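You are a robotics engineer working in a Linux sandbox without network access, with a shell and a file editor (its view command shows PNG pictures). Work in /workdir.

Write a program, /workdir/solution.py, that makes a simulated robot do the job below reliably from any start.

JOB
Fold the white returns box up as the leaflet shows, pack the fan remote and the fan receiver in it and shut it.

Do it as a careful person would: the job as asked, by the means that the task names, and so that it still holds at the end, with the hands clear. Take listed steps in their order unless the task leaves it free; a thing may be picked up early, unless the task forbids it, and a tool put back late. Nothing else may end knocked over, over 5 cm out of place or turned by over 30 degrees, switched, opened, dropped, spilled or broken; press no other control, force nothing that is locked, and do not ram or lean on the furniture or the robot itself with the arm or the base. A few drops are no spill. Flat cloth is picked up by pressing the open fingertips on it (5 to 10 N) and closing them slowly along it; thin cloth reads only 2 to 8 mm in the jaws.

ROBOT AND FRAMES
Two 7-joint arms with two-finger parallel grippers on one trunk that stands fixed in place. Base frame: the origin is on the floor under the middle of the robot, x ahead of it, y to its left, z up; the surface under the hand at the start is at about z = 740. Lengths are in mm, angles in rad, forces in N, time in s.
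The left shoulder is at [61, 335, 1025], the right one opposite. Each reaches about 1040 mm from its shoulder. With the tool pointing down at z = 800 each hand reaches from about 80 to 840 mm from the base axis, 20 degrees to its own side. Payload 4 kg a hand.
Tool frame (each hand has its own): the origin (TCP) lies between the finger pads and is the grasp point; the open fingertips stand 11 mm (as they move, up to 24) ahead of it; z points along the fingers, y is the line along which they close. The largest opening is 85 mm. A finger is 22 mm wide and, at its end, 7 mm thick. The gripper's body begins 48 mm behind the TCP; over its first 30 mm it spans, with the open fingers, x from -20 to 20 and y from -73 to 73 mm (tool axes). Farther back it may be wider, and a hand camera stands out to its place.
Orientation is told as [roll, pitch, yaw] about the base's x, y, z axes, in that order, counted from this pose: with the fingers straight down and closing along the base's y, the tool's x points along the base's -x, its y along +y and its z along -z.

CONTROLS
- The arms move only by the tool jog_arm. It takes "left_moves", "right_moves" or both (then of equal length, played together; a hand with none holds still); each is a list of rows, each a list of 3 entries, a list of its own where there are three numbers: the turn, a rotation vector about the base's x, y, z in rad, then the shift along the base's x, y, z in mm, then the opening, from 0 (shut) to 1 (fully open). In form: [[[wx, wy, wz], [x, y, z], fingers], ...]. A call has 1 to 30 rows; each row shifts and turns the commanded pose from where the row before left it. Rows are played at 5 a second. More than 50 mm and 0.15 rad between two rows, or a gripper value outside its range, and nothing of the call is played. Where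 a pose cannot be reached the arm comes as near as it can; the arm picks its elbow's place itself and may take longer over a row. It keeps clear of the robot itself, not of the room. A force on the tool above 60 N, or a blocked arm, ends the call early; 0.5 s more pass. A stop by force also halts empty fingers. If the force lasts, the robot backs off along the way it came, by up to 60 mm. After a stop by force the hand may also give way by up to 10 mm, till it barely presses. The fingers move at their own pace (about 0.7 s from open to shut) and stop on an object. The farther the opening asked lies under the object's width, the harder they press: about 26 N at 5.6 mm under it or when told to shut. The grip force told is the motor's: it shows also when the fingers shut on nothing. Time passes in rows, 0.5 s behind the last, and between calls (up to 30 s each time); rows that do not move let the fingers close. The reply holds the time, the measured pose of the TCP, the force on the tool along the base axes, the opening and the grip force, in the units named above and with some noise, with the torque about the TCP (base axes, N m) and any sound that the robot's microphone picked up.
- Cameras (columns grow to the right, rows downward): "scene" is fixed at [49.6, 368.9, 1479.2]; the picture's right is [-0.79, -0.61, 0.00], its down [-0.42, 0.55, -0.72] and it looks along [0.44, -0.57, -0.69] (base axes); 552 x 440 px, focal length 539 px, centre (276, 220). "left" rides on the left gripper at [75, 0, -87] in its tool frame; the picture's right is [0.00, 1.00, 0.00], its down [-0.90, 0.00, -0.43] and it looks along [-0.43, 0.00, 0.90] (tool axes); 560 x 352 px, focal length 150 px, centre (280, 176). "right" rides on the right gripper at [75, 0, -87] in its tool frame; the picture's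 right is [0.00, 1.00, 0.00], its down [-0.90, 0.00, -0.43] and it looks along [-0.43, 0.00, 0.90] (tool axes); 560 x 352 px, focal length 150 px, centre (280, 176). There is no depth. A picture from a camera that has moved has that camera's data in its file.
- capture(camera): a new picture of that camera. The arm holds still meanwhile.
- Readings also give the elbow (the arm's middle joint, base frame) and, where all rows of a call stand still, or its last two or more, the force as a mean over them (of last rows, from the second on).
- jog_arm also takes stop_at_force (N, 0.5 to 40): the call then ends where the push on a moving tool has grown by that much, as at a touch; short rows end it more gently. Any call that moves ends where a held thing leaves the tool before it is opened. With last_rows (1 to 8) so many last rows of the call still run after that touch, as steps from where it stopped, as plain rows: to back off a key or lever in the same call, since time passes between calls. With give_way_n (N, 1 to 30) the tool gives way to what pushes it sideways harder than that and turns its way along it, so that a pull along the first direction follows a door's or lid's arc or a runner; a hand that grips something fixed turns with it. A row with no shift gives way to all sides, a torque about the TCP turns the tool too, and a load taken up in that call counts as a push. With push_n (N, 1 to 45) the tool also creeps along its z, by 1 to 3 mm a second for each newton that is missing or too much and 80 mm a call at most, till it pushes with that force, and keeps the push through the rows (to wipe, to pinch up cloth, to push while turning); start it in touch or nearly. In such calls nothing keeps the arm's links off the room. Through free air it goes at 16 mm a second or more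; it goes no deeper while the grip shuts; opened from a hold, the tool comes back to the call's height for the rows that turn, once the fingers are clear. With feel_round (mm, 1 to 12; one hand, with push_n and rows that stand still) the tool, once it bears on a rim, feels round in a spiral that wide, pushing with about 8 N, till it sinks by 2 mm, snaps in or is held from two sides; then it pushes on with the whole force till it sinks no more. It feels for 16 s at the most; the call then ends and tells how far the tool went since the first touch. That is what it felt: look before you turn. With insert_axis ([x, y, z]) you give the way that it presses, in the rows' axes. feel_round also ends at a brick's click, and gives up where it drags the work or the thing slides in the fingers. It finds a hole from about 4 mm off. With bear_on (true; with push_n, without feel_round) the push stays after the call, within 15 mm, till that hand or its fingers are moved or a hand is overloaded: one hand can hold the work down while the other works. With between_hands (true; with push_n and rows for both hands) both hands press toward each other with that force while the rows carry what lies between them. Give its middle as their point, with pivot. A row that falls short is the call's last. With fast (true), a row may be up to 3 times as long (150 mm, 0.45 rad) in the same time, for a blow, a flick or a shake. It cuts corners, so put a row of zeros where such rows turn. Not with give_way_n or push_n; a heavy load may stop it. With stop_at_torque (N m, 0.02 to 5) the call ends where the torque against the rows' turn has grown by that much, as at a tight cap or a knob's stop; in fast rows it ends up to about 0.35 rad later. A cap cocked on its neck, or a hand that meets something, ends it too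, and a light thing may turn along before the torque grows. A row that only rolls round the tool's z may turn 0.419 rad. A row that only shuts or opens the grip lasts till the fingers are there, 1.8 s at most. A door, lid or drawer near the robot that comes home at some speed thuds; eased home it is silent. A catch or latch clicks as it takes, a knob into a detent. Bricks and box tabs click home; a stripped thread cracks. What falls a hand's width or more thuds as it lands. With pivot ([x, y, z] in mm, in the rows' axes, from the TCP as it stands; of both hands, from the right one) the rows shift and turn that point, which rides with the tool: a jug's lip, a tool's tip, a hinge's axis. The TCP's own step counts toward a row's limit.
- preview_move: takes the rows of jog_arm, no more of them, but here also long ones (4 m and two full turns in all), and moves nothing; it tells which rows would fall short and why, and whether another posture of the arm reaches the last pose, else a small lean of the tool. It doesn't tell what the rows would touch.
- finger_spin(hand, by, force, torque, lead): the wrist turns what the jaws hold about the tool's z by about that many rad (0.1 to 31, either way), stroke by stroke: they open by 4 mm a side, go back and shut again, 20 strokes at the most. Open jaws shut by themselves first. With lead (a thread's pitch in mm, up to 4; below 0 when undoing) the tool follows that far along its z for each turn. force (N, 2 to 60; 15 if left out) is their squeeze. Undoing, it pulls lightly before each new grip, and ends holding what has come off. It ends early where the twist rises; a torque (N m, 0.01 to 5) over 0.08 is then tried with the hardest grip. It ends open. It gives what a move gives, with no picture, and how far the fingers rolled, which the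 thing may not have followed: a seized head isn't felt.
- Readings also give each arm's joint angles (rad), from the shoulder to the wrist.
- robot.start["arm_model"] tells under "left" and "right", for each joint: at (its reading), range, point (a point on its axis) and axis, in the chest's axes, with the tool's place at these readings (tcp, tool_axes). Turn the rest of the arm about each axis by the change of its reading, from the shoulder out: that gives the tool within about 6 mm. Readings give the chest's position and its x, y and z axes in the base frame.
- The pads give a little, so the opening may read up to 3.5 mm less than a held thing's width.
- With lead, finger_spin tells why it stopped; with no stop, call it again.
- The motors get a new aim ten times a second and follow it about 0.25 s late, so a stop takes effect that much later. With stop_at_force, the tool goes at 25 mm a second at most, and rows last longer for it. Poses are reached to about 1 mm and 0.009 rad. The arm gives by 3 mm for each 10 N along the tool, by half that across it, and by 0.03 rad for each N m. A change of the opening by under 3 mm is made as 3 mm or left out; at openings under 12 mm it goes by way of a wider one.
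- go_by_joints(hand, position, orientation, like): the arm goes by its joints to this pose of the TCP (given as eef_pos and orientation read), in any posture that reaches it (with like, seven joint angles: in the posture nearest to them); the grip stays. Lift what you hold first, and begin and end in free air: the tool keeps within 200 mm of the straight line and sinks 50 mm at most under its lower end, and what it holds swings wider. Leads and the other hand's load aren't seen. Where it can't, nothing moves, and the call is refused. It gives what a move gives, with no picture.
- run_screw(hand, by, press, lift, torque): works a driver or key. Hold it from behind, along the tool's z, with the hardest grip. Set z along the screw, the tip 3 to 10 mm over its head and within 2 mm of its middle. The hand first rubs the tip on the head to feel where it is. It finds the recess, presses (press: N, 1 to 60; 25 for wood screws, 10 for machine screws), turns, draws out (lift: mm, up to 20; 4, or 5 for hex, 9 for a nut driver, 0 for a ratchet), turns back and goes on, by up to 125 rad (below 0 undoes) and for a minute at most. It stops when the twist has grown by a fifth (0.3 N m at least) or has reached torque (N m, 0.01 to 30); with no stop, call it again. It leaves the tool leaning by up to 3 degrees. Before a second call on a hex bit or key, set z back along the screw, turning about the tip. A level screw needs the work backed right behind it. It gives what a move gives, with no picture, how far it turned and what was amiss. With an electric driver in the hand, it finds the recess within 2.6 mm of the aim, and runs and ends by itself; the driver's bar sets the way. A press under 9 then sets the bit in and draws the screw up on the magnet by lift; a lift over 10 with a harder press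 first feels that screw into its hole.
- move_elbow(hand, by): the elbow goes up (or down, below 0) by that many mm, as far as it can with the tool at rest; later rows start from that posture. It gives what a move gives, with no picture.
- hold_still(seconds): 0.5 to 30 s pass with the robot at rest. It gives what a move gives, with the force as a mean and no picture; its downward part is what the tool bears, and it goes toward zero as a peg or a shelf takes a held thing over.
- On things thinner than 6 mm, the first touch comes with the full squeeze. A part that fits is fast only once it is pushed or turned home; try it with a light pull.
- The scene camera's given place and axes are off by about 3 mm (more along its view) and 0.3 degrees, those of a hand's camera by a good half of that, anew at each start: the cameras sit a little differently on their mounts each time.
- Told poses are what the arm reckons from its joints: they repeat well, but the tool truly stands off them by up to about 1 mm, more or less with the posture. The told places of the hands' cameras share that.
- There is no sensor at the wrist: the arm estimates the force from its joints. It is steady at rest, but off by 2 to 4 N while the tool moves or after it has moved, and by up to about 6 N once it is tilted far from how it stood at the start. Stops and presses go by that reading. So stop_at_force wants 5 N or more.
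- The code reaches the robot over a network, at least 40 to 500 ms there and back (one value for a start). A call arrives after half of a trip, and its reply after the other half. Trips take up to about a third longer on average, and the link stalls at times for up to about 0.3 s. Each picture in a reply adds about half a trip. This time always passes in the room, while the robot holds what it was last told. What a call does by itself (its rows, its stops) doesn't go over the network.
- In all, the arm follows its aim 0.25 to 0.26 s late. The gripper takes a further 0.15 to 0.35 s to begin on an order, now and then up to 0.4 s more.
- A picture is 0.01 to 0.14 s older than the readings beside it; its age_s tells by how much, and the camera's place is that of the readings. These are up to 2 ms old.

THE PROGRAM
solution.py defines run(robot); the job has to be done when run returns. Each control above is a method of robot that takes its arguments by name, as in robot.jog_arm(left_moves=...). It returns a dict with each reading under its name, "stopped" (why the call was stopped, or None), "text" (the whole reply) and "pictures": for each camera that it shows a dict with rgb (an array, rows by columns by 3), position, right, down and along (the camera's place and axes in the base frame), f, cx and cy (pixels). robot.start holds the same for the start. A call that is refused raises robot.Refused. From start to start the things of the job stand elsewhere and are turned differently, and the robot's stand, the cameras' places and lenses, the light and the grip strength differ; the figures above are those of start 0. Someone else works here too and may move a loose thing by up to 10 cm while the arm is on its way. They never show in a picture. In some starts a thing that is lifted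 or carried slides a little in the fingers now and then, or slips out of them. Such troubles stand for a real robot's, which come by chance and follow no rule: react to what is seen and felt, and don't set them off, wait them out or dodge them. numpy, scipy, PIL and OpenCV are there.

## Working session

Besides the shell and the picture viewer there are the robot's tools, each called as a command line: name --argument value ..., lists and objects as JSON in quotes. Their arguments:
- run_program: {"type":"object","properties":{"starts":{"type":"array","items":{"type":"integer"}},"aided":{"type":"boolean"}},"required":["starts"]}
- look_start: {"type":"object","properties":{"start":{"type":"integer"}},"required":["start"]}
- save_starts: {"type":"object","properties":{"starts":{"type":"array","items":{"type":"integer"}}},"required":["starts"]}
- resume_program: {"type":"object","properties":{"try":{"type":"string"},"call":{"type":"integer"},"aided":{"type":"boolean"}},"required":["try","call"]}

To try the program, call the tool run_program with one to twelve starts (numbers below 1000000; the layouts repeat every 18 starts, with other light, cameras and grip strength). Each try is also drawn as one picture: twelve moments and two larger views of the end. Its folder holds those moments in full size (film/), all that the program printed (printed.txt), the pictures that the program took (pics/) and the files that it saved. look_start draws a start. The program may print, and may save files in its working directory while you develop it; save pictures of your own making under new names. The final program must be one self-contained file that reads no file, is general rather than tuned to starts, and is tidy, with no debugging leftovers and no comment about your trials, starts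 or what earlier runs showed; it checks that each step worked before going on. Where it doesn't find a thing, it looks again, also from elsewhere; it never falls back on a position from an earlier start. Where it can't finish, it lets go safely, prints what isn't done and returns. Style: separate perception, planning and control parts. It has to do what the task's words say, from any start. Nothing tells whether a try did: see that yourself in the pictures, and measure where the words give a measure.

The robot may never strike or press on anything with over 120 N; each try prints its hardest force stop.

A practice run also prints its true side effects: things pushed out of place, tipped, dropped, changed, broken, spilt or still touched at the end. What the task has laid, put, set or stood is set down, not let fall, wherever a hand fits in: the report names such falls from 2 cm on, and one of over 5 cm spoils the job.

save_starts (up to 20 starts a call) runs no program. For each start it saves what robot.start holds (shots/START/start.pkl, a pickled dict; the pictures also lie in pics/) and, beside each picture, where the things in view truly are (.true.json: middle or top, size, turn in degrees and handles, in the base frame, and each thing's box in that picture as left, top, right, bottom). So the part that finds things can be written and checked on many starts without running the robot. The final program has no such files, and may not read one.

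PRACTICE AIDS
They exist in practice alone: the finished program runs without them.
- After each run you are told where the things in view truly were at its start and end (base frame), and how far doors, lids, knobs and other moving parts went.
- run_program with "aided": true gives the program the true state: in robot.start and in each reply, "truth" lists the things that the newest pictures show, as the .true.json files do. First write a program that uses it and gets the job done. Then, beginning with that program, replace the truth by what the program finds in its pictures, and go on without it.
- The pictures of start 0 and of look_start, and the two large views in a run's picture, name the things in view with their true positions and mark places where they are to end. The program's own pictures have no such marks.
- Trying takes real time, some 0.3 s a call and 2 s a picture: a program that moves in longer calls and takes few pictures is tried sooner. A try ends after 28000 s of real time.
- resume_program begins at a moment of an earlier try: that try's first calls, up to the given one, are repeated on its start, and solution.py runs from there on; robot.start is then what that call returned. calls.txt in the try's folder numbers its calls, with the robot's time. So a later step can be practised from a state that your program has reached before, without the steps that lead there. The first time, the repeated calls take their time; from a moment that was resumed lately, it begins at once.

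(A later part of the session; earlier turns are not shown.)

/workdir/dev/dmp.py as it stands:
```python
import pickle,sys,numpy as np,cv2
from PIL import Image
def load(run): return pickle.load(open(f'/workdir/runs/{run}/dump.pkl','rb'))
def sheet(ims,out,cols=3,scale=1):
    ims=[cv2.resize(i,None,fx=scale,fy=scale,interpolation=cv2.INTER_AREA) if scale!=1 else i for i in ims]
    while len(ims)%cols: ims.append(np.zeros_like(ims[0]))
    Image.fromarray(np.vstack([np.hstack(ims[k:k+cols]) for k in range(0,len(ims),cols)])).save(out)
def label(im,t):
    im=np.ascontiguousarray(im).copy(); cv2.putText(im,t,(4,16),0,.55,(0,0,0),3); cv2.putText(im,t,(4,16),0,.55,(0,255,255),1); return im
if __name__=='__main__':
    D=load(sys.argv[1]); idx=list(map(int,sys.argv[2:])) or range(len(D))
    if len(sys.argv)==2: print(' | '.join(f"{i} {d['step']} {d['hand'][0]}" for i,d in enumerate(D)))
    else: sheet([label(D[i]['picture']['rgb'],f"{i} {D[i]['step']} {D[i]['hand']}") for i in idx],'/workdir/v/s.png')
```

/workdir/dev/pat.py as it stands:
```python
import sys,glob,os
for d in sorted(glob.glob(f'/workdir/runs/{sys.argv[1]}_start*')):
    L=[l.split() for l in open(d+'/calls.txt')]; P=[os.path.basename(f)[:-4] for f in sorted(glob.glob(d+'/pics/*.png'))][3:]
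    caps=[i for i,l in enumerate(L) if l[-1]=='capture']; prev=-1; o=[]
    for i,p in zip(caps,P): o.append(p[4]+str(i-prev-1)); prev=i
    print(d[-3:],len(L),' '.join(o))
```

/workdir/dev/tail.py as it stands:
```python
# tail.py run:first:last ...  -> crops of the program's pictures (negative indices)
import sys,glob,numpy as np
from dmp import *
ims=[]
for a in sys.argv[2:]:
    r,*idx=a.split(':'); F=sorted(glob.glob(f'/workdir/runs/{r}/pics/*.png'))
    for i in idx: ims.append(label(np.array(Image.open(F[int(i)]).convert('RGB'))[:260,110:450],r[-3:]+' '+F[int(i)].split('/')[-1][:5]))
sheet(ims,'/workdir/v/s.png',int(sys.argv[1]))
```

run_program --starts '[180,181,182,183,184,185,198,199,200,201]'

```text
start 180: the program ran to its end; ended at 614 s after 241 calls; force stops 0; side effects: none; picture: runs/071_start180/film.png
truly, at the start (base frame, mm): white returns box middle [525.0, -221.0, 741.0], turned 139.0 degrees; fan remote middle [618.0, 20.0, 748.0], turned 68.0 degrees; white returns box inside top [524.0, -222.0, 743.0], turned 139.0 degrees; fan receiver middle [406.0, 103.0, 749.0], turned 107.0 degrees; white returns box back wall middle [458.0, -299.0, 741.0], turned to -0.0 degrees (shut 90.0, open 0.0); white returns box right back ear middle [372.0, -225.0, 741.0], turned to 0.0 degrees (shut 90.0, open 0.0); white returns box left back ear middle [544.0, -372.0, 741.0], turned to 0.0 degrees (shut 90.0, open 0.0); white returns box lid middle [394.0, -374.0, 741.0], turned to 0.0 degrees (shut 90.0, open 0.0); white returns box right side middle [439.0, -147.0, 741.0], turned to -0.0 degrees (shut 90.0, open 0.0); white returns box left side middle [611.0, -295.0, 741.0], turned to -0.0 degrees (shut 90.0, open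 0.0); white returns box right lid wing middle [314.0, -309.0, 741.0], turned to 0.0 degrees (shut 90.0, open 0.0); white returns box right front ear middle [506.0, -69.0, 741.0], turned to -0.0 degrees (shut 90.0, open 0.0); white returns box left lid wing middle [469.0, -443.0, 741.0], turned to 0.0 degrees (shut 90.0, open 0.0); white returns box front wall middle [592.0, -143.0, 741.0], turned to -0.0 degrees (shut 90.0, open 0.0); white returns box wall top middle [612.0, -120.0, 741.0], turned to -0.0 degrees (shut 90.0, open 0.0); white returns box left front ear middle [678.0, -217.0, 741.0], turned to -0.0 degrees (shut 90.0, open 0.0)
truly, at the end (base frame, mm): white returns box wall top middle [482.0, 86.0, 795.0], turned to 84.4 degrees (shut 90.0, open 0.0); white returns box lid flap middle [482.0, 78.0, 774.0], turned to 87.7 degrees (shut 90.0, open 0.0); white returns box front wall middle [481.0, 89.0, 768.0], turned to 89.5 degrees (shut 90.0, open 0.0); white returns box inner wall middle [482.0, 82.0, 769.0], turned to 94.8 degrees (shut 90.0, open 0.0); white returns box back wall middle [487.0, -65.0, 768.0], turned to 87.6 degrees (shut 90.0, open 0.0); white returns box left front ear middle [539.0, 88.0, 768.0], turned to 89.6 degrees (shut 90.0, open 0.0); white returns box lid middle [484.0, 5.0, 795.0], turned to 91.9 degrees (shut 90.0, open 0.0); white returns box right lid wing middle [403.0, 6.0, 775.0], turned to 91.3 degrees (shut 90.0, open 0.0); white returns box right side middle [397.0, 9.0, 768.0], turned to 89.2 degrees (shut 90.0, open 0.0); white returns box left lid wing middle [566.0, 11.0, 775.0], turned to 88.8 degrees (shut 90.0, open 0.0); white returns box left side middle [571.0, 15.0, 768.0], turned to 89.2 degrees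 (shut 90.0, open 0.0); box leaflet middle [848.0, -297.0, 873.0], turned -94.0 degrees
truly, parts that move: white returns box back wall turns from 90 (shut) to 0 (open) degrees: -0 at the start, -0 to 90.5 on the way, 87.6 at the end; white returns box right back ear turns from 90 (shut) to 0 (open) degrees: 0 at the start, -10.7 to 172 on the way, 89.4 at the end; white returns box left back ear turns from 90 (shut) to 0 (open) degrees: 0 at the start, -8.3 to 172 on the way, 89.4 at the end; white returns box lid turns from 90 (shut) to 0 (open) degrees: 0 at the start, 0 to 91.9 on the way, 91.9 at the end; white returns box right side turns from 90 (shut) to 0 (open) degrees: -0 at the start, -0 to 139.8 on the way, 89.2 at the end; white returns box left side turns from 90 (shut) to 0 (open) degrees: -0 at the start, -0 to 138.7 on the way, 89.2 at the end; white returns box right lid wing turns from 90 (shut) to 0 (open) degrees: 0 at the start, 0 to 165.6 on the way, 91.3 at the end; white returns box right front ear turns from 90 (shut) to 0 (open) degrees: -0 at the start, -10.7 to 172 on the way, 89.6 at the end
The box is folded, packed and shut.

start 181: the program ran to its end; ended at 562 s after 249 calls; force stops 0; side effects: none; picture: runs/071_start181/film.png
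truly, at the start (base frame, mm): white returns box middle [533.0, -245.0, 741.0], turned 145.0 degrees; fan remote middle [580.0, 7.0, 748.0], turned -75.0 degrees; white returns box inside top [532.0, -246.0, 743.0], turned 145.0 degrees; fan receiver middle [406.0, 124.0, 749.0], turned -164.0 degrees; white returns box left lid wing middle [502.0, -471.0, 741.0], turned to 0.0 degrees (shut 90.0, open 0.0); white returns box left back ear middle [568.0, -393.0, 741.0], turned to 0.0 degrees (shut 90.0, open 0.0); white returns box lid middle [419.0, -410.0, 741.0], turned to 0.0 degrees (shut 90.0, open 0.0); white returns box back wall middle [475.0, -330.0, 741.0], turned to -0.0 degrees (shut 90.0, open 0.0); white returns box lid flap middle [366.0, -487.0, 741.0], turned to 0.0 degrees (shut 90.0, open 0.0); white returns box left side middle [627.0, -309.0, 741.0], turned to -0.0 degrees (shut 90.0, open 0.0); white returns box right lid wing middle [333.0, -355.0, 741.0], turned to 0.0 degrees (shut 90.0, open 0.0); white returns box right back ear middle [382.0, -265.0, 741.0], turned to 0.0 degrees (shut 90.0, open 0.0); white returns box right front ear middle [498.0, -96.0, 741.0], turned to -0.0 degrees (shut 90.0, open 0.0); box leaflet middle [827.0, -448.0, 873.0], turned -108.0 degrees; white returns box right side middle [440.0, -180.0, 741.0], turned to -0.0 degrees (shut 90.0, open 0.0); white returns box left front ear middle [685.0, -224.0, 741.0], turned to -0.0 degrees (shut 90.0, open 0.0)
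truly, at the end (base frame, mm): white returns box middle [479.0, 10.0, 741.0], turned -179.0 degrees; white returns box wall top middle [478.0, 84.0, 795.0], turned to 85.3 degrees (shut 90.0, open 0.0); white returns box front wall middle [478.0, 87.0, 768.0], turned to 89.5 degrees (shut 90.0, open 0.0); white returns box lid flap middle [478.0, 75.0, 772.0], turned to 87.2 degrees (shut 90.0, open 0.0); white returns box inner wall middle [478.0, 80.0, 769.0], turned to 93.9 degrees (shut 90.0, open 0.0); white returns box back wall middle [481.0, -67.0, 768.0], turned to 87.7 degrees (shut 90.0, open 0.0); white returns box lid middle [479.0, 3.0, 794.0], turned to 92.6 degrees (shut 90.0, open 0.0); white returns box right side middle [392.0, 9.0, 768.0], turned to 89.3 degrees (shut 90.0, open 0.0); white returns box left lid wing middle [561.0, 8.0, 774.0], turned to 89.1 degrees (shut 90.0, open 0.0); white returns box left side middle [566.0, 12.0, 768.0], turned to 89.3 degrees (shut 90.0, open 0.0)
truly, parts that move: white returns box left lid wing turns from 90 (shut) to 0 (open) degrees: 0 at the start, 0 to 163.8 on the way, 89.1 at the end; white returns box left back ear turns from 90 (shut) to 0 (open) degrees: 0 at the start, -9.4 to 172 on the way, 89.5 at the end; white returns box lid turns from 90 (shut) to 0 (open) degrees: 0 at the start, 0 to 92.6 on the way, 92.6 at the end; white returns box back wall turns from 90 (shut) to 0 (open) degrees: -0 at the start, -0 to 90.5 on the way, 87.7 at the end; white returns box lid flap turns from 90 (shut) to 0 (open) degrees: 0 at the start, 0 to 102.9 on the way, 87.2 at the end; white returns box left side turns from 90 (shut) to 0 (open) degrees: -0 at the start, -0 to 139.2 on the way, 89.3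 at the end; white returns box right lid wing turns from 90 (shut) to 0 (open) degrees: 0 at the start, 0 to 166.4 on the way, 97 at the end; white returns box right back ear turns from 90 (shut) to 0 (open) degrees: 0 at the start, -11.3 to 172 on the way, 89.5 at the end
The box is folded, packed and shut.

start 182: the program ran to its end; ended at 533 s after 225 calls; force stops 0; side effects: none; picture: runs/071_start182/film.png
truly, at the start (base frame, mm): white returns box middle [410.0, -247.0, 741.0], turned 179.0 degrees; fan remote middle [614.0, 37.0, 748.0], turned 13.0 degrees; white returns box inside top [410.0, -249.0, 743.0], turned 179.0 degrees; fan receiver middle [355.0, 59.0, 749.0], turned 24.0 degrees; white returns box left lid wing middle [510.0, -453.0, 741.0], turned to 0.0 degrees (shut 90.0, open 0.0); white returns box left back ear middle [522.0, -351.0, 741.0], turned to 0.0 degrees (shut 90.0, open 0.0); white returns box lid middle [408.0, -449.0, 741.0], turned to 0.0 degrees (shut 90.0, open 0.0); white returns box back wall middle [409.0, -351.0, 741.0], turned to -0.0 degrees (shut 90.0, open 0.0); white returns box lid flap middle [407.0, -542.0, 741.0], turned to 0.0 degrees (shut 90.0, open 0.0); box leaflet middle [730.0, -401.0, 873.0], turned -96.0 degrees; white returns box left side middle [523.0, -248.0, 741.0], turned to -0.0 degrees (shut 90.0, open 0.0); white returns box right lid wing middle [305.0, -451.0, 741.0], turned to 0.0 degrees (shut 90.0, open 0.0); white returns box right back ear middle [296.0, -349.0, 741.0], turned to 0.0 degrees (shut 90.0, open 0.0); white returns box right side middle [297.0, -246.0, 741.0], turned to -0.0 degrees (shut 90.0, open 0.0); white returns box left front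 ear middle [524.0, -146.0, 741.0], turned to -0.0 degrees (shut 90.0, open 0.0); white returns box front wall middle [411.0, -144.0, 741.0], turned to -0.0 degrees (shut 90.0, open 0.0)
truly, at the end (base frame, mm): white returns box wall top middle [462.0, 81.0, 795.0], turned to 84.7 degrees (shut 90.0, open 0.0); white returns box front wall middle [462.0, 84.0, 768.0], turned to 89.5 degrees (shut 90.0, open 0.0); white returns box lid flap middle [462.0, 73.0, 772.0], turned to 87.5 degrees (shut 90.0, open 0.0); white returns box inner wall middle [462.0, 77.0, 769.0], turned to 94.5 degrees (shut 90.0, open 0.0); white returns box back wall middle [468.0, -70.0, 768.0], turned to 87.9 degrees (shut 90.0, open 0.0); white returns box lid middle [465.0, 1.0, 794.0], turned to 92.3 degrees (shut 90.0, open 0.0); white returns box right lid wing middle [383.0, 1.0, 774.0], turned to 90.8 degrees (shut 90.0, open 0.0); white returns box right side middle [378.0, 4.0, 768.0], turned to 89.3 degrees (shut 90.0, open 0.0); white returns box left lid wing middle [547.0, 7.0, 774.0], turned to 90.0 degrees (shut 90.0, open 0.0); white returns box left side middle [552.0, 11.0, 768.0], turned to 89.3 degrees (shut 90.0, open 0.0); box leaflet middle [730.0, -401.0, 873.0], turned -96.0 degrees
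truly, parts that move: white returns box left lid wing turns from 90 (shut) to 0 (open) degrees: 0 at the start, 0 to 165.1 on the way, 90 at the end; white returns box left back ear turns from 90 (shut) to 0 (open) degrees: 0 at the start, -10.1 to 172 on the way, 89.5 at the end; white returns box lid turns from 90 (shut) to 0 (open) degrees: 0 at the start, -0.1 to 92.3 on the way, 92.3 at the end; white returns box back wall turns from 90 (shut) to 0 (open) degrees: -0 at the start, -0 to 90.5 on the way, 87.9 at the end; white returns box lid flap turns from 90 (shut) to 0 (open) degrees: 0 at the start, 0 to 104.7 on the way, 87.5 at the end; white returns box left side turns from 90 (shut) to 0 (open) degrees: -0 at the start, -0 to 139.5 on the way, 89.3 at the end; white returns box right lid wing turns from 90 (shut) to 0 (open) degrees: 0 at the start, 0 to 166.3 on the way, 90.8 at the end; white returns box right back ear turns from 90 (shut) to 0 (open) degrees: 0 at the start, -13.2 to 172 on the way, 89.5 at the end
The box is folded, packed and shut.

start 183: the program ran to its end; ended at 549 s after 232 calls; force stops 0; side effects: none; picture: runs/071_start183/film.png
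truly, at the start (base frame, mm): white returns box middle [376.0, -408.0, 741.0], turned -160.0 degrees; fan remote middle [459.0, -65.0, 748.0], turned 89.0 degrees; white returns box inside top [376.0, -410.0, 743.0], turned -160.0 degrees; fan receiver middle [577.0, 137.0, 749.0], turned 109.0 degrees; white returns box back wall middle [410.0, -505.0, 741.0], turned to -0.0 degrees (shut 90.0, open 0.0); white returns box lid middle [444.0, -597.0, 741.0], turned to 0.0 degrees (shut 90.0, open 0.0); white returns box left back ear middle [517.0, -466.0, 741.0], turned to 0.0 degrees (shut 90.0, open 0.0); white returns box left lid wing middle [541.0, -566.0, 741.0], turned to 0.0 degrees (shut 90.0, open 0.0); white returns box left front ear middle [447.0, -273.0, 741.0], turned to -0.0 degrees (shut 90.0, open 0.0); white returns box right back ear middle [304.0, -543.0, 741.0], turned to 0.0 degrees (shut 90.0, open 0.0); white returns box left side middle [482.0, -370.0, 741.0], turned to -0.0 degrees (shut 90.0, open 0.0); white returns box right lid wing middle [348.0, -635.0, 741.0], turned to 0.0 degrees (shut 90.0, open 0.0); white returns box inner wall middle [321.0, -255.0, 741.0], turned to -0.0 degrees (shut 90.0, open 0.0); white returns box lid flap middle [475.0, -685.0, 741.0], turned to 0.0 degrees (shut 90.0, open 0.0); white returns box right side middle [269.0, -446.0, 741.0], turned to -0.0 degrees (shut 90.0, open 0.0); white returns box wall top middle [331.0, -283.0, 741.0], turned to -0.0 degrees (shut 90.0, open 0.0)
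truly, at the end (base frame, mm): white returns box middle [430.0, 9.0, 741.0], turned -178.0 degrees; white returns box wall top middle [427.0, 83.0, 795.0], turned to 83.1 degrees (shut 90.0, open 0.0); white returns box front wall middle [427.0, 86.0, 768.0], turned to 89.5 degrees (shut 90.0, open 0.0); white returns box lid flap middle [428.0, 74.0, 772.0], turned to 87.3 degrees (shut 90.0, open 0.0); white returns box inner wall middle [428.0, 79.0, 769.0], turned to 96.0 degrees (shut 90.0, open 0.0); white returns box back wall middle [433.0, -69.0, 768.0], turned to 87.9 degrees (shut 90.0, open 0.0); white returns box lid middle [430.0, 2.0, 794.0], turned to 92.5 degrees (shut 90.0, open 0.0); white returns box right lid wing middle [349.0, 2.0, 774.0], turned to 91.0 degrees (shut 90.0, open 0.0); white returns box right side middle [343.0, 6.0, 768.0], turned to 89.3 degrees (shut 90.0, open 0.0); white returns box left lid wing middle [512.0, 8.0, 774.0], turned to 90.1 degrees (shut 90.0, open 0.0); white returns box left side middle [517.0, 12.0, 768.0], turned to 89.3 degrees (shut 90.0, open 0.0); box leaflet middle [720.0, -309.0, 873.0], turned -86.0 degrees
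truly, parts that move: white returns box back wall turns from 90 (shut) to 0 (open) degrees: -0 at the start, -0 to 90.5 on the way, 87.9 at the end; white returns box lid turns from 90 (shut) to 0 (open) degrees: 0 at the start, 0 to 92.5 on the way, 92.5 at the end; white returns box left back ear turns from 90 (shut) to 0 (open) degrees: 0 at the start, -10.2 to 172 on the way, 89.5 at the end; white returns box left lid wing turns from 90 (shut) to 0 (open) degrees: 0 at the start, 0 to 164.9 on the way, 90.1 at the end; white returns box left front ear turns from 90 (shut) to 0 (open) degrees: -0 at the start, -10.2 to 172 on the way, 89.6 at the end; white returns box right back ear turns from 90 (shut) to 0 (open) degrees: 0 at the start, -12.4 to 172 on the way, 89.5 at the end; white returns box left side turns from 90 (shut) to 0 (open) degrees: -0 at the start, -0 to 139.6 on the way, 89.3 at the end; white returns box right lid wing turns from 90 (shut) to 0 (open) degrees: 0 at the start, 0 to 166.8 on the way, 91 at the end
The box is folded, packed and shut.

start 184: the program ran to its end; ended at 581 s after 232 calls; force stops 0; side effects: none; picture: runs/071_start184/film.png
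truly, at the start (base frame, mm): white returns box middle [409.0, -276.0, 741.0], turned -158.0 degrees; fan remote middle [477.0, -4.0, 748.0], turned -112.0 degrees; white returns box inside top [409.0, -277.0, 743.0], turned -158.0 degrees; fan receiver middle [595.0, 105.0, 749.0], turned -131.0 degrees; white returns box back wall middle [447.0, -372.0, 741.0], turned to -0.0 degrees (shut 90.0, open 0.0); white returns box left side middle [514.0, -234.0, 741.0], turned to -0.0 degrees (shut 90.0, open 0.0); white returns box left back ear middle [552.0, -329.0, 741.0], turned to 0.0 degrees (shut 90.0, open 0.0); white returns box front wall middle [371.0, -180.0, 741.0], turned to -0.0 degrees (shut 90.0, open 0.0); white returns box right side middle [304.0, -317.0, 741.0], turned to -0.0 degrees (shut 90.0, open 0.0); white returns box right back ear middle [341.0, -413.0, 741.0], turned to 0.0 degrees (shut 90.0, open 0.0); white returns box lid middle [483.0, -463.0, 741.0], turned to 0.0 degrees (shut 90.0, open 0.0); white returns box left front ear middle [476.0, -139.0, 741.0], turned to -0.0 degrees (shut 90.0, open 0.0); white returns box wall top middle [360.0, -152.0, 741.0], turned to -0.0 degrees (shut 90.0, open 0.0); white returns box left lid wing middle [579.0, -428.0, 741.0], turned to 0.0 degrees (shut 90.0, open 0.0); box leaflet middle [722.0, -387.0, 873.0], turned -73.0 degrees; white returns box right front ear middle [266.0, -222.0, 741.0], turned to -0.0 degrees (shut 90.0, open 0.0)
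truly, at the end (base frame, mm): white returns box wall top middle [400.0, 86.0, 795.0], turned to 85.0 degrees (shut 90.0, open 0.0); white returns box front wall middle [400.0, 90.0, 768.0], turned to 89.5 degrees (shut 90.0, open 0.0); white returns box lid flap middle [401.0, 78.0, 773.0], turned to 87.5 degrees (shut 90.0, open 0.0); white returns box inner wall middle [400.0, 83.0, 769.0], turned to 94.2 degrees (shut 90.0, open 0.0); white returns box back wall middle [411.0, -64.0, 768.0], turned to 87.6 degrees (shut 90.0, open 0.0); white returns box left front ear middle [457.0, 90.0, 768.0], turned to 89.6 degrees (shut 90.0, open 0.0); white returns box lid middle [406.0, 6.0, 795.0], turned to 92.2 degrees (shut 90.0, open 0.0); white returns box right lid wing middle [324.0, 4.0, 775.0], turned to 91.9 degrees (shut 90.0, open 0.0); white returns box right side middle [319.0, 7.0, 768.0], turned to 89.3 degrees (shut 90.0, open 0.0); white returns box left lid wing middle [487.0, 15.0, 775.0], turned to 90.5 degrees (shut 90.0, open 0.0); white returns box left side middle [492.0, 19.0, 768.0], turned to 89.3 degrees (shut 90.0, open 0.0); box leaflet middle [722.0, -387.0, 873.0], turned -73.0 degrees
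truly, parts that move: white returns box back wall turns from 90 (shut) to 0 (open) degrees: -0 at the start, -0 to 90.5 on the way, 87.6 at the end; white returns box left side turns from 90 (shut) to 0 (open) degrees: -0 at the start, -0 to 139.3 on the way, 89.3 at the end; white returns box left back ear turns from 90 (shut) to 0 (open) degrees: 0 at the start, -9.6 to 172 on the way, 89.5 at the end; white returns box front wall turns from 90 (shut) to 0 (open) degrees: -0 at the start, -0 to 90.9 on the way, 89.5 at the end; white returns box right side turns from 90 (shut) to 0 (open) degrees: -0 at the start, -0 to 140.8 on the way, 89.3 at the end; white returns box right back ear turns from 90 (shut) to 0 (open) degrees: 0 at the start, -12.9 to 172 on the way, 89.5 at the end; white returns box lid turns from 90 (shut) to 0 (open) degrees: 0 at the start, 0 to 92.2 on the way, 92.2 at the end; white returns box left front ear turns from 90 (shut) to 0 (open) degrees: -0 at the start, -9.7 to 172 on the way, 89.6 at the end
The box is folded, packed and shut.

start 185: the program ran to its end; ended at 560 s after 225 calls; force stops 0; side effects: none; picture: runs/071_start185/film.png
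truly, at the start (base frame, mm): white returns box middle [447.0, -110.0, 741.0], turned -152.0 degrees; fan remote middle [395.0, 141.0, 748.0], turned 152.0 degrees; white returns box inside top [447.0, -112.0, 743.0], turned -152.0 degrees; fan receiver middle [625.0, 156.0, 749.0], turned -103.0 degrees; white returns box back wall middle [494.0, -202.0, 741.0], turned to -0.0 degrees (shut 90.0, open 0.0); white returns box lid middle [540.0, -289.0, 741.0], turned to 0.0 degrees (shut 90.0, open 0.0); white returns box right back ear middle [394.0, -254.0, 741.0], turned to 0.0 degrees (shut 90.0, open 0.0); white returns box right lid wing middle [451.0, -339.0, 741.0], turned to 0.0 degrees (shut 90.0, open 0.0); white returns box left back ear middle [594.0, -149.0, 741.0], turned to 0.0 degrees (shut 90.0, open 0.0); white returns box left lid wing middle [632.0, -244.0, 741.0], turned to 0.0 degrees (shut 90.0, open 0.0); white returns box right side middle [346.0, -163.0, 741.0], turned to 0.0 degrees (shut 90.0, open 0.0); white returns box lid flap middle [583.0, -372.0, 741.0], turned to 0.0 degrees (shut 90.0, open 0.0); white returns box left side middle [547.0, -58.0, 741.0], turned to -0.0 degrees (shut 90.0, open 0.0); white returns box front wall middle [399.0, -19.0, 741.0], turned to -0.0 degrees (shut 90.0, open 0.0); white returns box right front ear middle [299.0, -72.0, 741.0], turned to -0.0 degrees (shut 90.0, open 0.0); white returns box wall top middle [385.0, 8.0, 741.0], turned to -0.0 degrees (shut 90.0, open 0.0)
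truly, at the end (base frame, mm): white returns box wall top middle [468.0, 78.0, 795.0], turned to 84.6 degrees (shut 90.0, open 0.0); white returns box front wall middle [468.0, 82.0, 768.0], turned to 89.5 degrees (shut 90.0, open 0.0); white returns box lid flap middle [469.0, 70.0, 772.0], turned to 87.3 degrees (shut 90.0, open 0.0); white returns box inner wall middle [469.0, 74.0, 769.0], turned to 94.6 degrees (shut 90.0, open 0.0); white returns box back wall middle [481.0, -72.0, 768.0], turned to 87.6 degrees (shut 90.0, open 0.0); white returns box lid middle [475.0, -2.0, 794.0], turned to 92.4 degrees (shut 90.0, open 0.0); white returns box right lid wing middle [393.0, -6.0, 774.0], turned to 90.8 degrees (shut 90.0, open 0.0); white returns box right side middle [388.0, -2.0, 768.0], turned to 89.3 degrees (shut 90.0, open 0.0); white returns box left lid wing middle [557.0, 8.0, 774.0], turned to 89.3 degrees (shut 90.0, open 0.0); white returns box left side middle [561.0, 12.0, 768.0], turned to 89.3 degrees (shut 90.0, open 0.0); box leaflet middle [811.0, -86.0, 873.0], turned -86.0 degrees
truly, parts that move: white returns box back wall turns from 90 (shut) to 0 (open) degrees: -0 at the start, -0 to 90.5 on the way, 87.6 at the end; white returns box lid turns from 90 (shut) to 0 (open) degrees: 0 at the start, 0 to 92.4 on the way, 92.4 at the end; white returns box right back ear turns from 90 (shut) to 0 (open) degrees: 0 at the start, -10.2 to 172 on the way, 89.5 at the end; white returns box right lid wing turns from 90 (shut) to 0 (open) degrees: 0 at the start, 0 to 165.2 on the way, 90.8 at the end; white returns box left back ear turns from 90 (shut) to 0 (open) degrees: 0 at the start, -8.7 to 172 on the way, 89.5 at the end; white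 returns box left lid wing turns from 90 (shut) to 0 (open) degrees: 0 at the start, 0 to 162.6 on the way, 89.3 at the end; white returns box right side turns from 90 (shut) to 0 (open) degrees: 0 at the start, 0 to 139.6 on the way, 89.3 at the end; white returns box lid flap turns from 90 (shut) to 0 (open) degrees: 0 at the start, 0 to 104 on the way, 87.3 at the end
The box is folded, packed and shut.

start 198: the program ran to its end; ended at 510 s after 235 calls; force stops 0; side effects: none; picture: runs/071_start198/film.png
truly, at the start (base frame, mm): white returns box middle [525.0, -221.0, 741.0], turned 139.0 degrees; fan remote middle [618.0, 20.0, 748.0], turned 68.0 degrees; white returns box inside top [524.0, -222.0, 743.0], turned 139.0 degrees; fan receiver middle [406.0, 103.0, 749.0], turned 107.0 degrees; white returns box left back ear middle [544.0, -372.0, 741.0], turned to 0.0 degrees (shut 90.0, open 0.0); white returns box left side middle [611.0, -295.0, 741.0], turned to -0.0 degrees (shut 90.0, open 0.0); white returns box back wall middle [458.0, -299.0, 741.0], turned to -0.0 degrees (shut 90.0, open 0.0); white returns box left lid wing middle [469.0, -443.0, 741.0], turned to 0.0 degrees (shut 90.0, open 0.0); white returns box lid middle [394.0, -374.0, 741.0], turned to 0.0 degrees (shut 90.0, open 0.0); white returns box left front ear middle [678.0, -217.0, 741.0], turned to -0.0 degrees (shut 90.0, open 0.0); white returns box front wall middle [592.0, -143.0, 741.0], turned to -0.0 degrees (shut 90.0, open 0.0); white returns box right back ear middle [372.0, -225.0, 741.0], turned to 0.0 degrees (shut 90.0, open 0.0); white returns box right side middle [439.0, -147.0, 741.0], turned to -0.0 degrees (shut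 90.0, open 0.0); white returns box wall top middle [612.0, -120.0, 741.0], turned to -0.0 degrees (shut 90.0, open 0.0); white returns box right lid wing middle [314.0, -309.0, 741.0], turned to 0.0 degrees (shut 90.0, open 0.0); white returns box lid flap middle [333.0, -444.0, 741.0], turned to 0.0 degrees (shut 90.0, open 0.0)
truly, at the end (base frame, mm): white returns box wall top middle [480.0, 83.0, 795.0], turned to 85.9 degrees (shut 90.0, open 0.0); white returns box front wall middle [480.0, 86.0, 768.0], turned to 89.5 degrees (shut 90.0, open 0.0); white returns box lid flap middle [480.0, 75.0, 773.0], turned to 88.1 degrees (shut 90.0, open 0.0); white returns box inner wall middle [480.0, 79.0, 769.0], turned to 93.3 degrees (shut 90.0, open 0.0); white returns box back wall middle [484.0, -68.0, 768.0], turned to 88.0 degrees (shut 90.0, open 0.0); white returns box left front ear middle [537.0, 84.0, 768.0], turned to 89.6 degrees (shut 90.0, open 0.0); white returns box lid middle [482.0, 2.0, 795.0], turned to 91.7 degrees (shut 90.0, open 0.0); white returns box right lid wing middle [400.0, 4.0, 775.0], turned to 89.1 degrees (shut 90.0, open 0.0); white returns box right side middle [395.0, 7.0, 768.0], turned to 89.2 degrees (shut 90.0, open 0.0); white returns box left lid wing middle [565.0, 8.0, 775.0], turned to 87.9 degrees (shut 90.0, open 0.0); white returns box left side middle [569.0, 12.0, 768.0], turned to 89.2 degrees (shut 90.0, open 0.0); box leaflet middle [848.0, -297.0, 873.0], turned -94.0 degrees
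truly, parts that move: white returns box left back ear turns from 90 (shut) to 0 (open) degrees: 0 at the start, -8.6 to 172 on the way, 89.5 at the end; white returns box left side turns from 90 (shut) to 0 (open) degrees: -0 at the start, -0 to 138.8 on the way, 89.2 at the end; white returns box back wall turns from 90 (shut) to 0 (open) degrees: -0 at the start, -0 to 90.5 on the way, 88 at the end; white returns box left lid wing turns from 90 (shut) to 0 (open) degrees: 0 at the start, 0 to 161.8 on the way, 87.9 at the end; white returns box lid turns from 90 (shut) to 0 (open) degrees: 0 at the start, 0 to 91.7 on the way, 91.7 at the end; white returns box left front ear turns from 90 (shut) to 0 (open) degrees: -0 at the start, -8.7 to 172 on the way, 89.6 at the end; white returns box front wall turns from 90 (shut) to 0 (open) degrees: -0 at the start, -0 to 92.1 on the way, 89.5 at the end; white returns box right back ear turns from 90 (shut) to 0 (open) degrees: 0 at the start, -12 to 172 on the way, 89.5 at the end
The box is folded, packed and shut.

start 199: the program ran to its end; ended at 545 s after 246 calls; force stops 0; side effects: none; picture: runs/071_start199/film.png
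truly, at the start (base frame, mm): white returns box middle [533.0, -245.0, 741.0], turned 145.0 degrees; fan remote middle [580.0, 7.0, 748.0], turned -75.0 degrees; white returns box inside top [532.0, -246.0, 743.0], turned 145.0 degrees; fan receiver middle [406.0, 124.0, 749.0], turned -164.0 degrees; white returns box back wall middle [475.0, -330.0, 741.0], turned to -0.0 degrees (shut 90.0, open 0.0); white returns box left back ear middle [568.0, -393.0, 741.0], turned to 0.0 degrees (shut 90.0, open 0.0); white returns box left side middle [627.0, -309.0, 741.0], turned to -0.0 degrees (shut 90.0, open 0.0); white returns box lid middle [419.0, -410.0, 741.0], turned to 0.0 degrees (shut 90.0, open 0.0); white returns box left lid wing middle [502.0, -471.0, 741.0], turned to 0.0 degrees (shut 90.0, open 0.0); white returns box right back ear middle [382.0, -265.0, 741.0], turned to 0.0 degrees (shut 90.0, open 0.0); white returns box right lid wing middle [333.0, -355.0, 741.0], turned to 0.0 degrees (shut 90.0, open 0.0); white returns box right side middle [440.0, -180.0, 741.0], turned to -0.0 degrees (shut 90.0, open 0.0); white returns box front wall middle [592.0, -160.0, 741.0], turned to -0.0 degrees (shut 90.0, open 0.0); white returns box lid flap middle [366.0, -487.0, 741.0], turned to 0.0 degrees (shut 90.0, open 0.0); white returns box left front ear middle [685.0, -224.0, 741.0], turned to -0.0 degrees (shut 90.0, open 0.0); white returns box right front ear middle [498.0, -96.0, 741.0], turned to -0.0 degrees (shut 90.0, open 0.0)
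truly, at the end (base frame, mm): white returns box wall top middle [482.0, 83.0, 795.0], turned to 85.6 degrees (shut 90.0, open 0.0); white returns box front wall middle [482.0, 86.0, 768.0], turned to 89.5 degrees (shut 90.0, open 0.0); white returns box lid flap middle [482.0, 74.0, 772.0], turned to 87.3 degrees (shut 90.0, open 0.0); white returns box inner wall middle [482.0, 79.0, 769.0], turned to 93.7 degrees (shut 90.0, open 0.0); white returns box back wall middle [484.0, -69.0, 768.0], turned to 87.6 degrees (shut 90.0, open 0.0); white returns box lid middle [483.0, 2.0, 794.0], turned to 92.4 degrees (shut 90.0, open 0.0); white returns box right side middle [396.0, 8.0, 768.0], turned to 89.3 degrees (shut 90.0, open 0.0); white returns box left lid wing middle [565.0, 6.0, 774.0], turned to 88.6 degrees (shut 90.0, open 0.0); white returns box left side middle [570.0, 10.0, 768.0], turned to 89.3 degrees (shut 90.0, open 0.0)
truly, parts that move: white returns box back wall turns from 90 (shut) to 0 (open) degrees: -0 at the start, -0 to 90.5 on the way, 87.6 at the end; white returns box left back ear turns from 90 (shut) to 0 (open) degrees: 0 at the start, -7.4 to 172 on the way, 89.5 at the end; white returns box left side turns from 90 (shut) to 0 (open) degrees: -0 at the start, -0 to 138.2 on the way, 89.3 at the end; white returns box lid turns from 90 (shut) to 0 (open) degrees: 0 at the start, 0 to 92.4 on the way, 92.4 at the end; white returns box left lid wing turns from 90 (shut) to 0 (open) degrees: 0 at the start, 0 to 163.8 on the way, 88.6 at the end; white returns box right back ear turns from 90 (shut) to 0 (open) degrees: 0 at the start, -11.8 to 172 on the way, 89.5 at the end; white returns box right lid wing turns from 90 (shut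) to 0 (open) degrees: 0 at the start, 0 to 165.4 on the way, 89.6 at the end; white returns box right side turns from 90 (shut) to 0 (open) degrees: -0 at the start, -0 to 140.3 on the way, 89.3 at the end
The box is folded, packed and shut.

start 200: the program ran to its end; ended at 602 s after 235 calls; force stops 0; side effects: none; picture: runs/071_start200/film.png
truly, at the start (base frame, mm): white returns box middle [410.0, -247.0, 741.0], turned 179.0 degrees; fan remote middle [614.0, 37.0, 748.0], turned 13.0 degrees; white returns box inside top [410.0, -249.0, 743.0], turned 179.0 degrees; fan receiver middle [355.0, 59.0, 749.0], turned 24.0 degrees; white returns box left lid wing middle [510.0, -453.0, 741.0], turned to 0.0 degrees (shut 90.0, open 0.0); box leaflet middle [730.0, -401.0, 873.0], turned -96.0 degrees; white returns box lid middle [408.0, -449.0, 741.0], turned to 0.0 degrees (shut 90.0, open 0.0); white returns box lid flap middle [407.0, -542.0, 741.0], turned to 0.0 degrees (shut 90.0, open 0.0); white returns box left back ear middle [522.0, -351.0, 741.0], turned to 0.0 degrees (shut 90.0, open 0.0); white returns box back wall middle [409.0, -351.0, 741.0], turned to -0.0 degrees (shut 90.0, open 0.0); white returns box right lid wing middle [305.0, -451.0, 741.0], turned to 0.0 degrees (shut 90.0, open 0.0); white returns box left side middle [523.0, -248.0, 741.0], turned to -0.0 degrees (shut 90.0, open 0.0); white returns box right back ear middle [296.0, -349.0, 741.0], turned to 0.0 degrees (shut 90.0, open 0.0); insulating tape middle [790.0, 550.0, 749.0], turned -75.0 degrees; white returns box right side middle [297.0, -246.0, 741.0], turned to -0.0 degrees (shut 90.0, open 0.0); white returns box left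 front ear middle [524.0, -146.0, 741.0], turned to -0.0 degrees (shut 90.0, open 0.0)
truly, at the end (base frame, mm): white returns box wall top middle [462.0, 84.0, 795.0], turned to 84.6 degrees (shut 90.0, open 0.0); white returns box front wall middle [462.0, 88.0, 768.0], turned to 89.5 degrees (shut 90.0, open 0.0); white returns box lid flap middle [462.0, 76.0, 772.0], turned to 87.2 degrees (shut 90.0, open 0.0); white returns box inner wall middle [462.0, 81.0, 769.0], turned to 94.6 degrees (shut 90.0, open 0.0); white returns box back wall middle [469.0, -67.0, 768.0], turned to 87.6 degrees (shut 90.0, open 0.0); white returns box lid middle [466.0, 4.0, 794.0], turned to 92.5 degrees (shut 90.0, open 0.0); white returns box right lid wing middle [384.0, 3.0, 774.0], turned to 91.5 degrees (shut 90.0, open 0.0); white returns box right side middle [379.0, 7.0, 768.0], turned to 89.3 degrees (shut 90.0, open 0.0); white returns box left lid wing middle [548.0, 11.0, 774.0], turned to 89.6 degrees (shut 90.0, open 0.0); white returns box left side middle [552.0, 15.0, 768.0], turned to 89.3 degrees (shut 90.0, open 0.0); box leaflet middle [730.0, -401.0, 873.0], turned -96.0 degrees
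truly, parts that move: white returns box left lid wing turns from 90 (shut) to 0 (open) degrees: 0 at the start, 0 to 162.2 on the way, 89.6 at the end; white returns box lid turns from 90 (shut) to 0 (open) degrees: 0 at the start, -0.1 to 92.5 on the way, 92.5 at the end; white returns box lid flap turns from 90 (shut) to 0 (open) degrees: 0 at the start, 0 to 104.9 on the way, 87.2 at the end; white returns box left back ear turns from 90 (shut) to 0 (open) degrees: 0 at the start, -10.3 to 172 on the way, 89.4 at the end; white returns box back wall turns from 90 (shut) to 0 (open) degrees: -0 at the start, -0 to 90.5 on the way, 87.6 at the end; white returns box right lid wing turns from 90 (shut) to 0 (open) degrees: 0 at the start, 0 to 165.7 on the way, 91.5 at the end; white returns box left side turns from 90 (shut) to 0 (open) degrees: -0 at the start, -0 to 139.6 on the way, 89.3 at the end; white returns box right back ear turns from 90 (shut) to 0 (open) degrees: 0 at the start, -13.2 to 172 on the way, 89.4 at the end
The box is folded, packed and shut.

start 201: the program ran to its end; ended at 572 s after 231 calls; force stops 0; side effects: none; picture: runs/071_start201/film.png
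truly, at the start (base frame, mm): white returns box middle [375.0, -408.0, 741.0], turned -160.0 degrees; fan remote middle [459.0, -66.0, 748.0], turned 89.0 degrees; white returns box inside top [376.0, -410.0, 743.0], turned -160.0 degrees; fan receiver middle [577.0, 136.0, 749.0], turned 109.0 degrees; white returns box left lid wing middle [541.0, -566.0, 741.0], turned to 0.0 degrees (shut 90.0, open 0.0); white returns box lid middle [443.0, -598.0, 741.0], turned to 0.0 degrees (shut 90.0, open 0.0); white returns box left back ear middle [516.0, -466.0, 741.0], turned to 0.0 degrees (shut 90.0, open 0.0); white returns box back wall middle [410.0, -505.0, 741.0], turned to -0.0 degrees (shut 90.0, open 0.0); white returns box lid flap middle [475.0, -685.0, 741.0], turned to 0.0 degrees (shut 90.0, open 0.0); white returns box right lid wing middle [348.0, -635.0, 741.0], turned to 0.0 degrees (shut 90.0, open 0.0); white returns box left side middle [482.0, -370.0, 741.0], turned to -0.0 degrees (shut 90.0, open 0.0); white returns box right back ear middle [304.0, -543.0, 741.0], turned to 0.0 degrees (shut 90.0, open 0.0); box leaflet middle [720.0, -309.0, 873.0], turned -86.0 degrees; white returns box right side middle [269.0, -446.0, 741.0], turned to -0.0 degrees (shut 90.0, open 0.0); white returns box inner wall middle [321.0, -255.0, 741.0], turned to -0.0 degrees (shut 90.0, open 0.0); white returns box left front ear middle [447.0, -273.0, 741.0], turned to -0.0 degrees (shut 90.0, open 0.0)
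truly, at the end (base frame, mm): white returns box wall top middle [422.0, 86.0, 795.0], turned to 83.9 degrees (shut 90.0, open 0.0); white returns box front wall middle [422.0, 89.0, 768.0], turned to 89.5 degrees (shut 90.0, open 0.0); white returns box lid flap middle [422.0, 78.0, 773.0], turned to 87.6 degrees (shut 90.0, open 0.0); white returns box inner wall middle [422.0, 82.0, 769.0], turned to 95.3 degrees (shut 90.0, open 0.0); white returns box back wall middle [424.0, -65.0, 768.0], turned to 87.6 degrees (shut 90.0, open 0.0); white returns box lid middle [423.0, 5.0, 795.0], turned to 92.1 degrees (shut 90.0, open 0.0); white returns box right lid wing middle [342.0, 8.0, 775.0], turned to 91.1 degrees (shut 90.0, open 0.0); white returns box right side middle [336.0, 11.0, 768.0], turned to 89.2 degrees (shut 90.0, open 0.0); white returns box left lid wing middle [505.0, 10.0, 775.0], turned to 90.9 degrees (shut 90.0, open 0.0); white returns box left side middle [510.0, 14.0, 768.0], turned to 89.2 degrees (shut 90.0, open 0.0); box leaflet middle [720.0, -309.0, 873.0], turned -86.0 degrees
truly, parts that move: white returns box left lid wing turns from 90 (shut) to 0 (open) degrees: 0 at the start, 0 to 165.7 on the way, 90.9 at the end; white returns box lid turns from 90 (shut) to 0 (open) degrees: 0 at the start, -0.1 to 92.1 on the way, 92.1 at the end; white returns box left back ear turns from 90 (shut) to 0 (open) degrees: 0 at the start, -8.6 to 172 on the way, 89.5 at the end; white returns box back wall turns from 90 (shut) to 0 (open) degrees: -0 at the start, -0 to 90.5 on the way, 87.6 at the end; white returns box lid flap turns from 90 (shut) to 0 (open) degrees: 0 at the start, 0 to 104.1 on the way, 87.6 at the end; white returns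 box right lid wing turns from 90 (shut) to 0 (open) degrees: 0 at the start, 0 to 165.9 on the way, 91.1 at the end; white returns box left side turns from 90 (shut) to 0 (open) degrees: -0 at the start, -0 to 138.8 on the way, 89.2 at the end; white returns box right back ear turns from 90 (shut) to 0 (open) degrees: 0 at the start, -11.9 to 172 on the way, 89.5 at the end
The box is folded, packed and shut.
```

```bash
cd /workdir; md5sum solution.py final_069.py runs/071_start201/solution.py; python3 dev/pat.py 071; cd dev; python3 tail.py 4 $(for s in 180 181 182 183 184 185 198 199 200 201; do echo 071_start$s:-2; done) 071_start181:-1 071_start199:-1; cp ../v/s.png ../v/s1.png
```

```text
118170d1c480f73607b8aea18cf86b9e  solution.py
118170d1c480f73607b8aea18cf86b9e  final_069.py
118170d1c480f73607b8aea18cf86b9e  runs/071_start201/solution.py
180 241 l1 r0 l1 l1 l4 l1 l8 l1 l1 l8 r1 r6 r1 r5 r1 r3 r8 r8 r4 r4 l2 l3 l4 l4 l4 l4 l9 l22 r2 r3 r7 r2 r3 r8 r8 r5 l3 l1 l1 l8 l1 l1 l1 l8 l1 l13
181 249 l1 r0 l1 l1 l8 l1 l1 l4 l1 l8 r1 r6 r1 r5 r1 r3 r8 r8 r4 r4 l2 l3 l4 l4 l4 l4 l9 l21 r2 r3 r7 r2 r3 r8 r8 r8 r5 l3 l1 l1 l8 l1 l1 l1 l8 l1 l13
182 225 l1 r0 l1 l1 l8 l1 l1 l8 r1 r6 r1 r3 r8 r8 r4 r4 l2 l3 l4 l4 l4 l4 l9 l21 r2 r3 r7 r2 r3 r8 r8 r5 l3 l1 l1 l8 l1 l1 l1 l8 l1 l13
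183 232 l1 r0 l1 l1 l8 l1 l1 l8 r1 r6 r1 r5 r1 r3 r8 r8 r4 r4 l2 l3 l4 l4 l4 l4 l9 l20 r2 r3 r7 r2 r3 r8 r8 r5 l3 l1 l1 l8 l1 l1 l1 l8 l1 l13
184 232 l1 r0 l1 l1 l8 l1 l1 l8 r1 r6 r1 r5 r1 r3 r8 r8 r4 r4 l2 l3 l4 l4 l4 l4 l9 l20 r2 r3 r7 r2 r3 r8 r8 r5 l3 l1 l1 l8 l1 l1 l1 l8 l1 l13
185 225 l1 r0 l1 l1 l8 l1 l1 l8 r1 r5 r1 r3 r8 r8 r4 r4 l2 l3 l4 l4 l4 l4 l9 l22 r2 r3 r7 r2 r3 r8 r8 r5 l3 l1 l1 l8 l1 l1 l1 l8 l1 l13
198 235 l1 r0 l1 l1 l8 l1 l1 l8 r1 r6 r1 r5 r1 r3 r8 r8 r4 r4 l2 l3 l4 l4 l4 l4 l9 l23 r2 r3 r7 r2 r3 r8 r8 r5 l3 l1 l1 l8 l1 l1 l1 l8 l1 l13
199 246 l1 r0 l1 l1 l8 l1 l1 l8 r1 r6 r1 r5 r1 r3 r8 r8 r4 r4 l2 l3 l4 l4 l4 l4 l9 l22 r2 r3 r7 r2 r3 r8 r8 r5 l3 l1 l1 l5 l1 l1 l1 l8 l1 l1 l1 l8 l1 l13
200 235 l1 r0 l1 l1 l8 l1 l1 l8 r1 r6 r1 r3 r8 r8 r4 r4 l2 l3 l4 l4 l4 l4 l9 l19 r2 r3 r7 r2 r3 r8 r8 r5 l3 l1 l1 l8 l1 l1 l1 l5 l1 l1 l1 l8 l1 l13
201 231 l1 r0 l1 l1 l8 l1 l1 l8 r1 r6 r1 r5 r1 r3 r8 r8 r4 r4 l2 l3 l4 l4 l4 l4 l9 l19 r2 r3 r7 r2 r3 r8 r8 r5 l3 l1 l1 l8 l1 l1 l1 l8 l1 l13
```

View /workdir/v/s1.png

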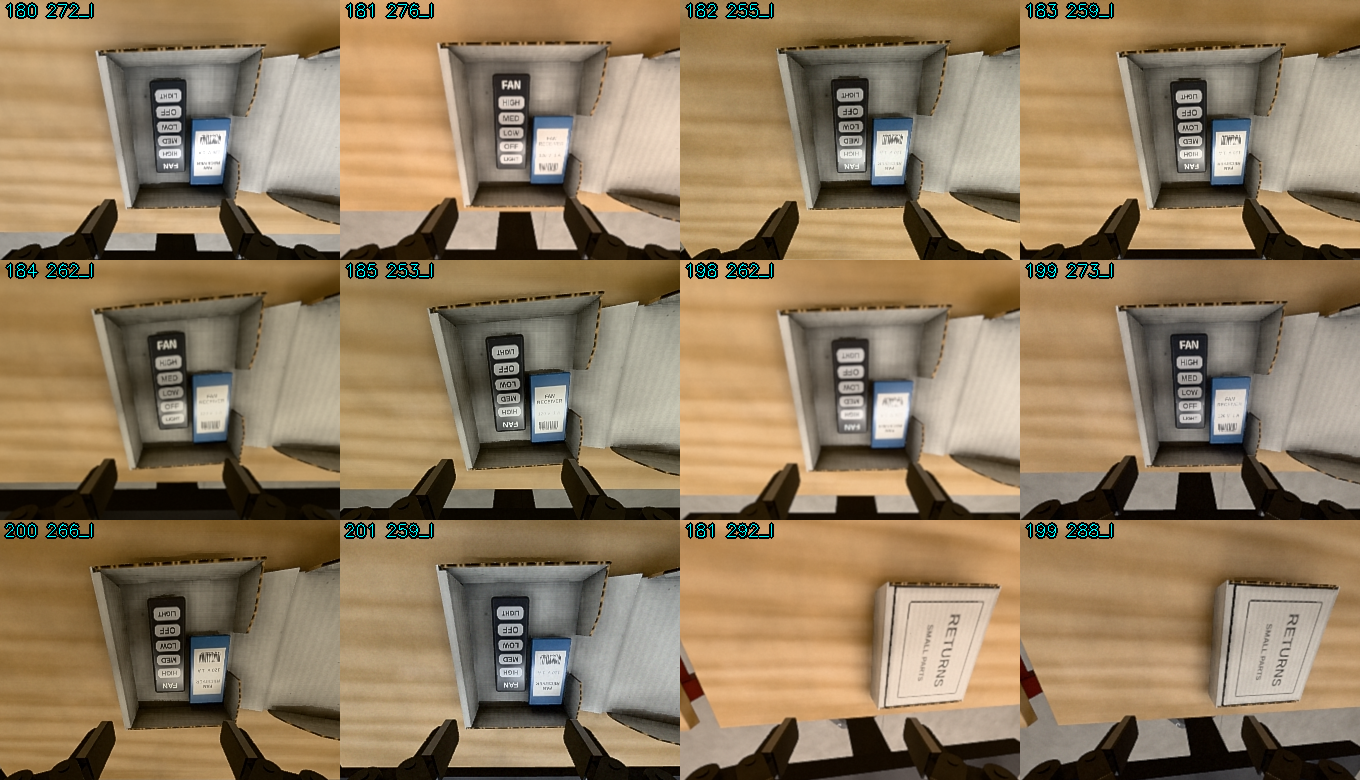

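```bash
cd /workdir && md5sum solution.py final_069.py && python3 -m py_compile solution.py && echo compiled && wc -l solution.py && grep -nE "open\(|pickle|imwrite|np\.save|np\.load|truth|TODO|DEBUG|debug" solution.py; echo "--- prints"; grep -n "print(" solution.py; echo "--- head"; sed -n 1,40p solution.py; ls -d tries/* 2>/dev/null | tail -12
```

```text
118170d1c480f73607b8aea18cf86b9e  solution.py
118170d1c480f73607b8aea18cf86b9e  final_069.py
compiled
1723 solution.py
--- prints
1720:            print(f"Could not {name}: {failure}.")
1721:            print("Not done: " + "; ".join(name for name, *_ in steps[index:]) + ".")
1723:    print("The box is folded, packed and shut.")
--- head
"""Folds up the white returns box, packs the fan remote and the fan receiver, and shuts the box.

The file has five parts: geometry, perception, planning, control, and the job that joins them.
Lengths are in mm, angles in degrees, forces in N, speeds in mm/s.
"""
import re
from contextlib import suppress
from dataclasses import dataclass, field, replace

import cv2
import numpy as np
from scipy.spatial.transform import Rotation


# ======================================================================================
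# Geometry: the robot, the box and the things to pack
# ======================================================================================

def vec(*values):
    return np.array(values, float)


def unit(vector):
    return np.asarray(vector, float) / np.linalg.norm(vector)


def cos(degrees):
    return np.cos(np.radians(degrees))


def sin(degrees):
    return np.sin(np.radians(degrees))


def turn(axis, degrees):
    """The matrix of a turn about a unit axis."""
    return cv2.Rodrigues(np.radians(degrees) * np.asarray(axis, float))[0]


def wrap(degrees, period=360):
```

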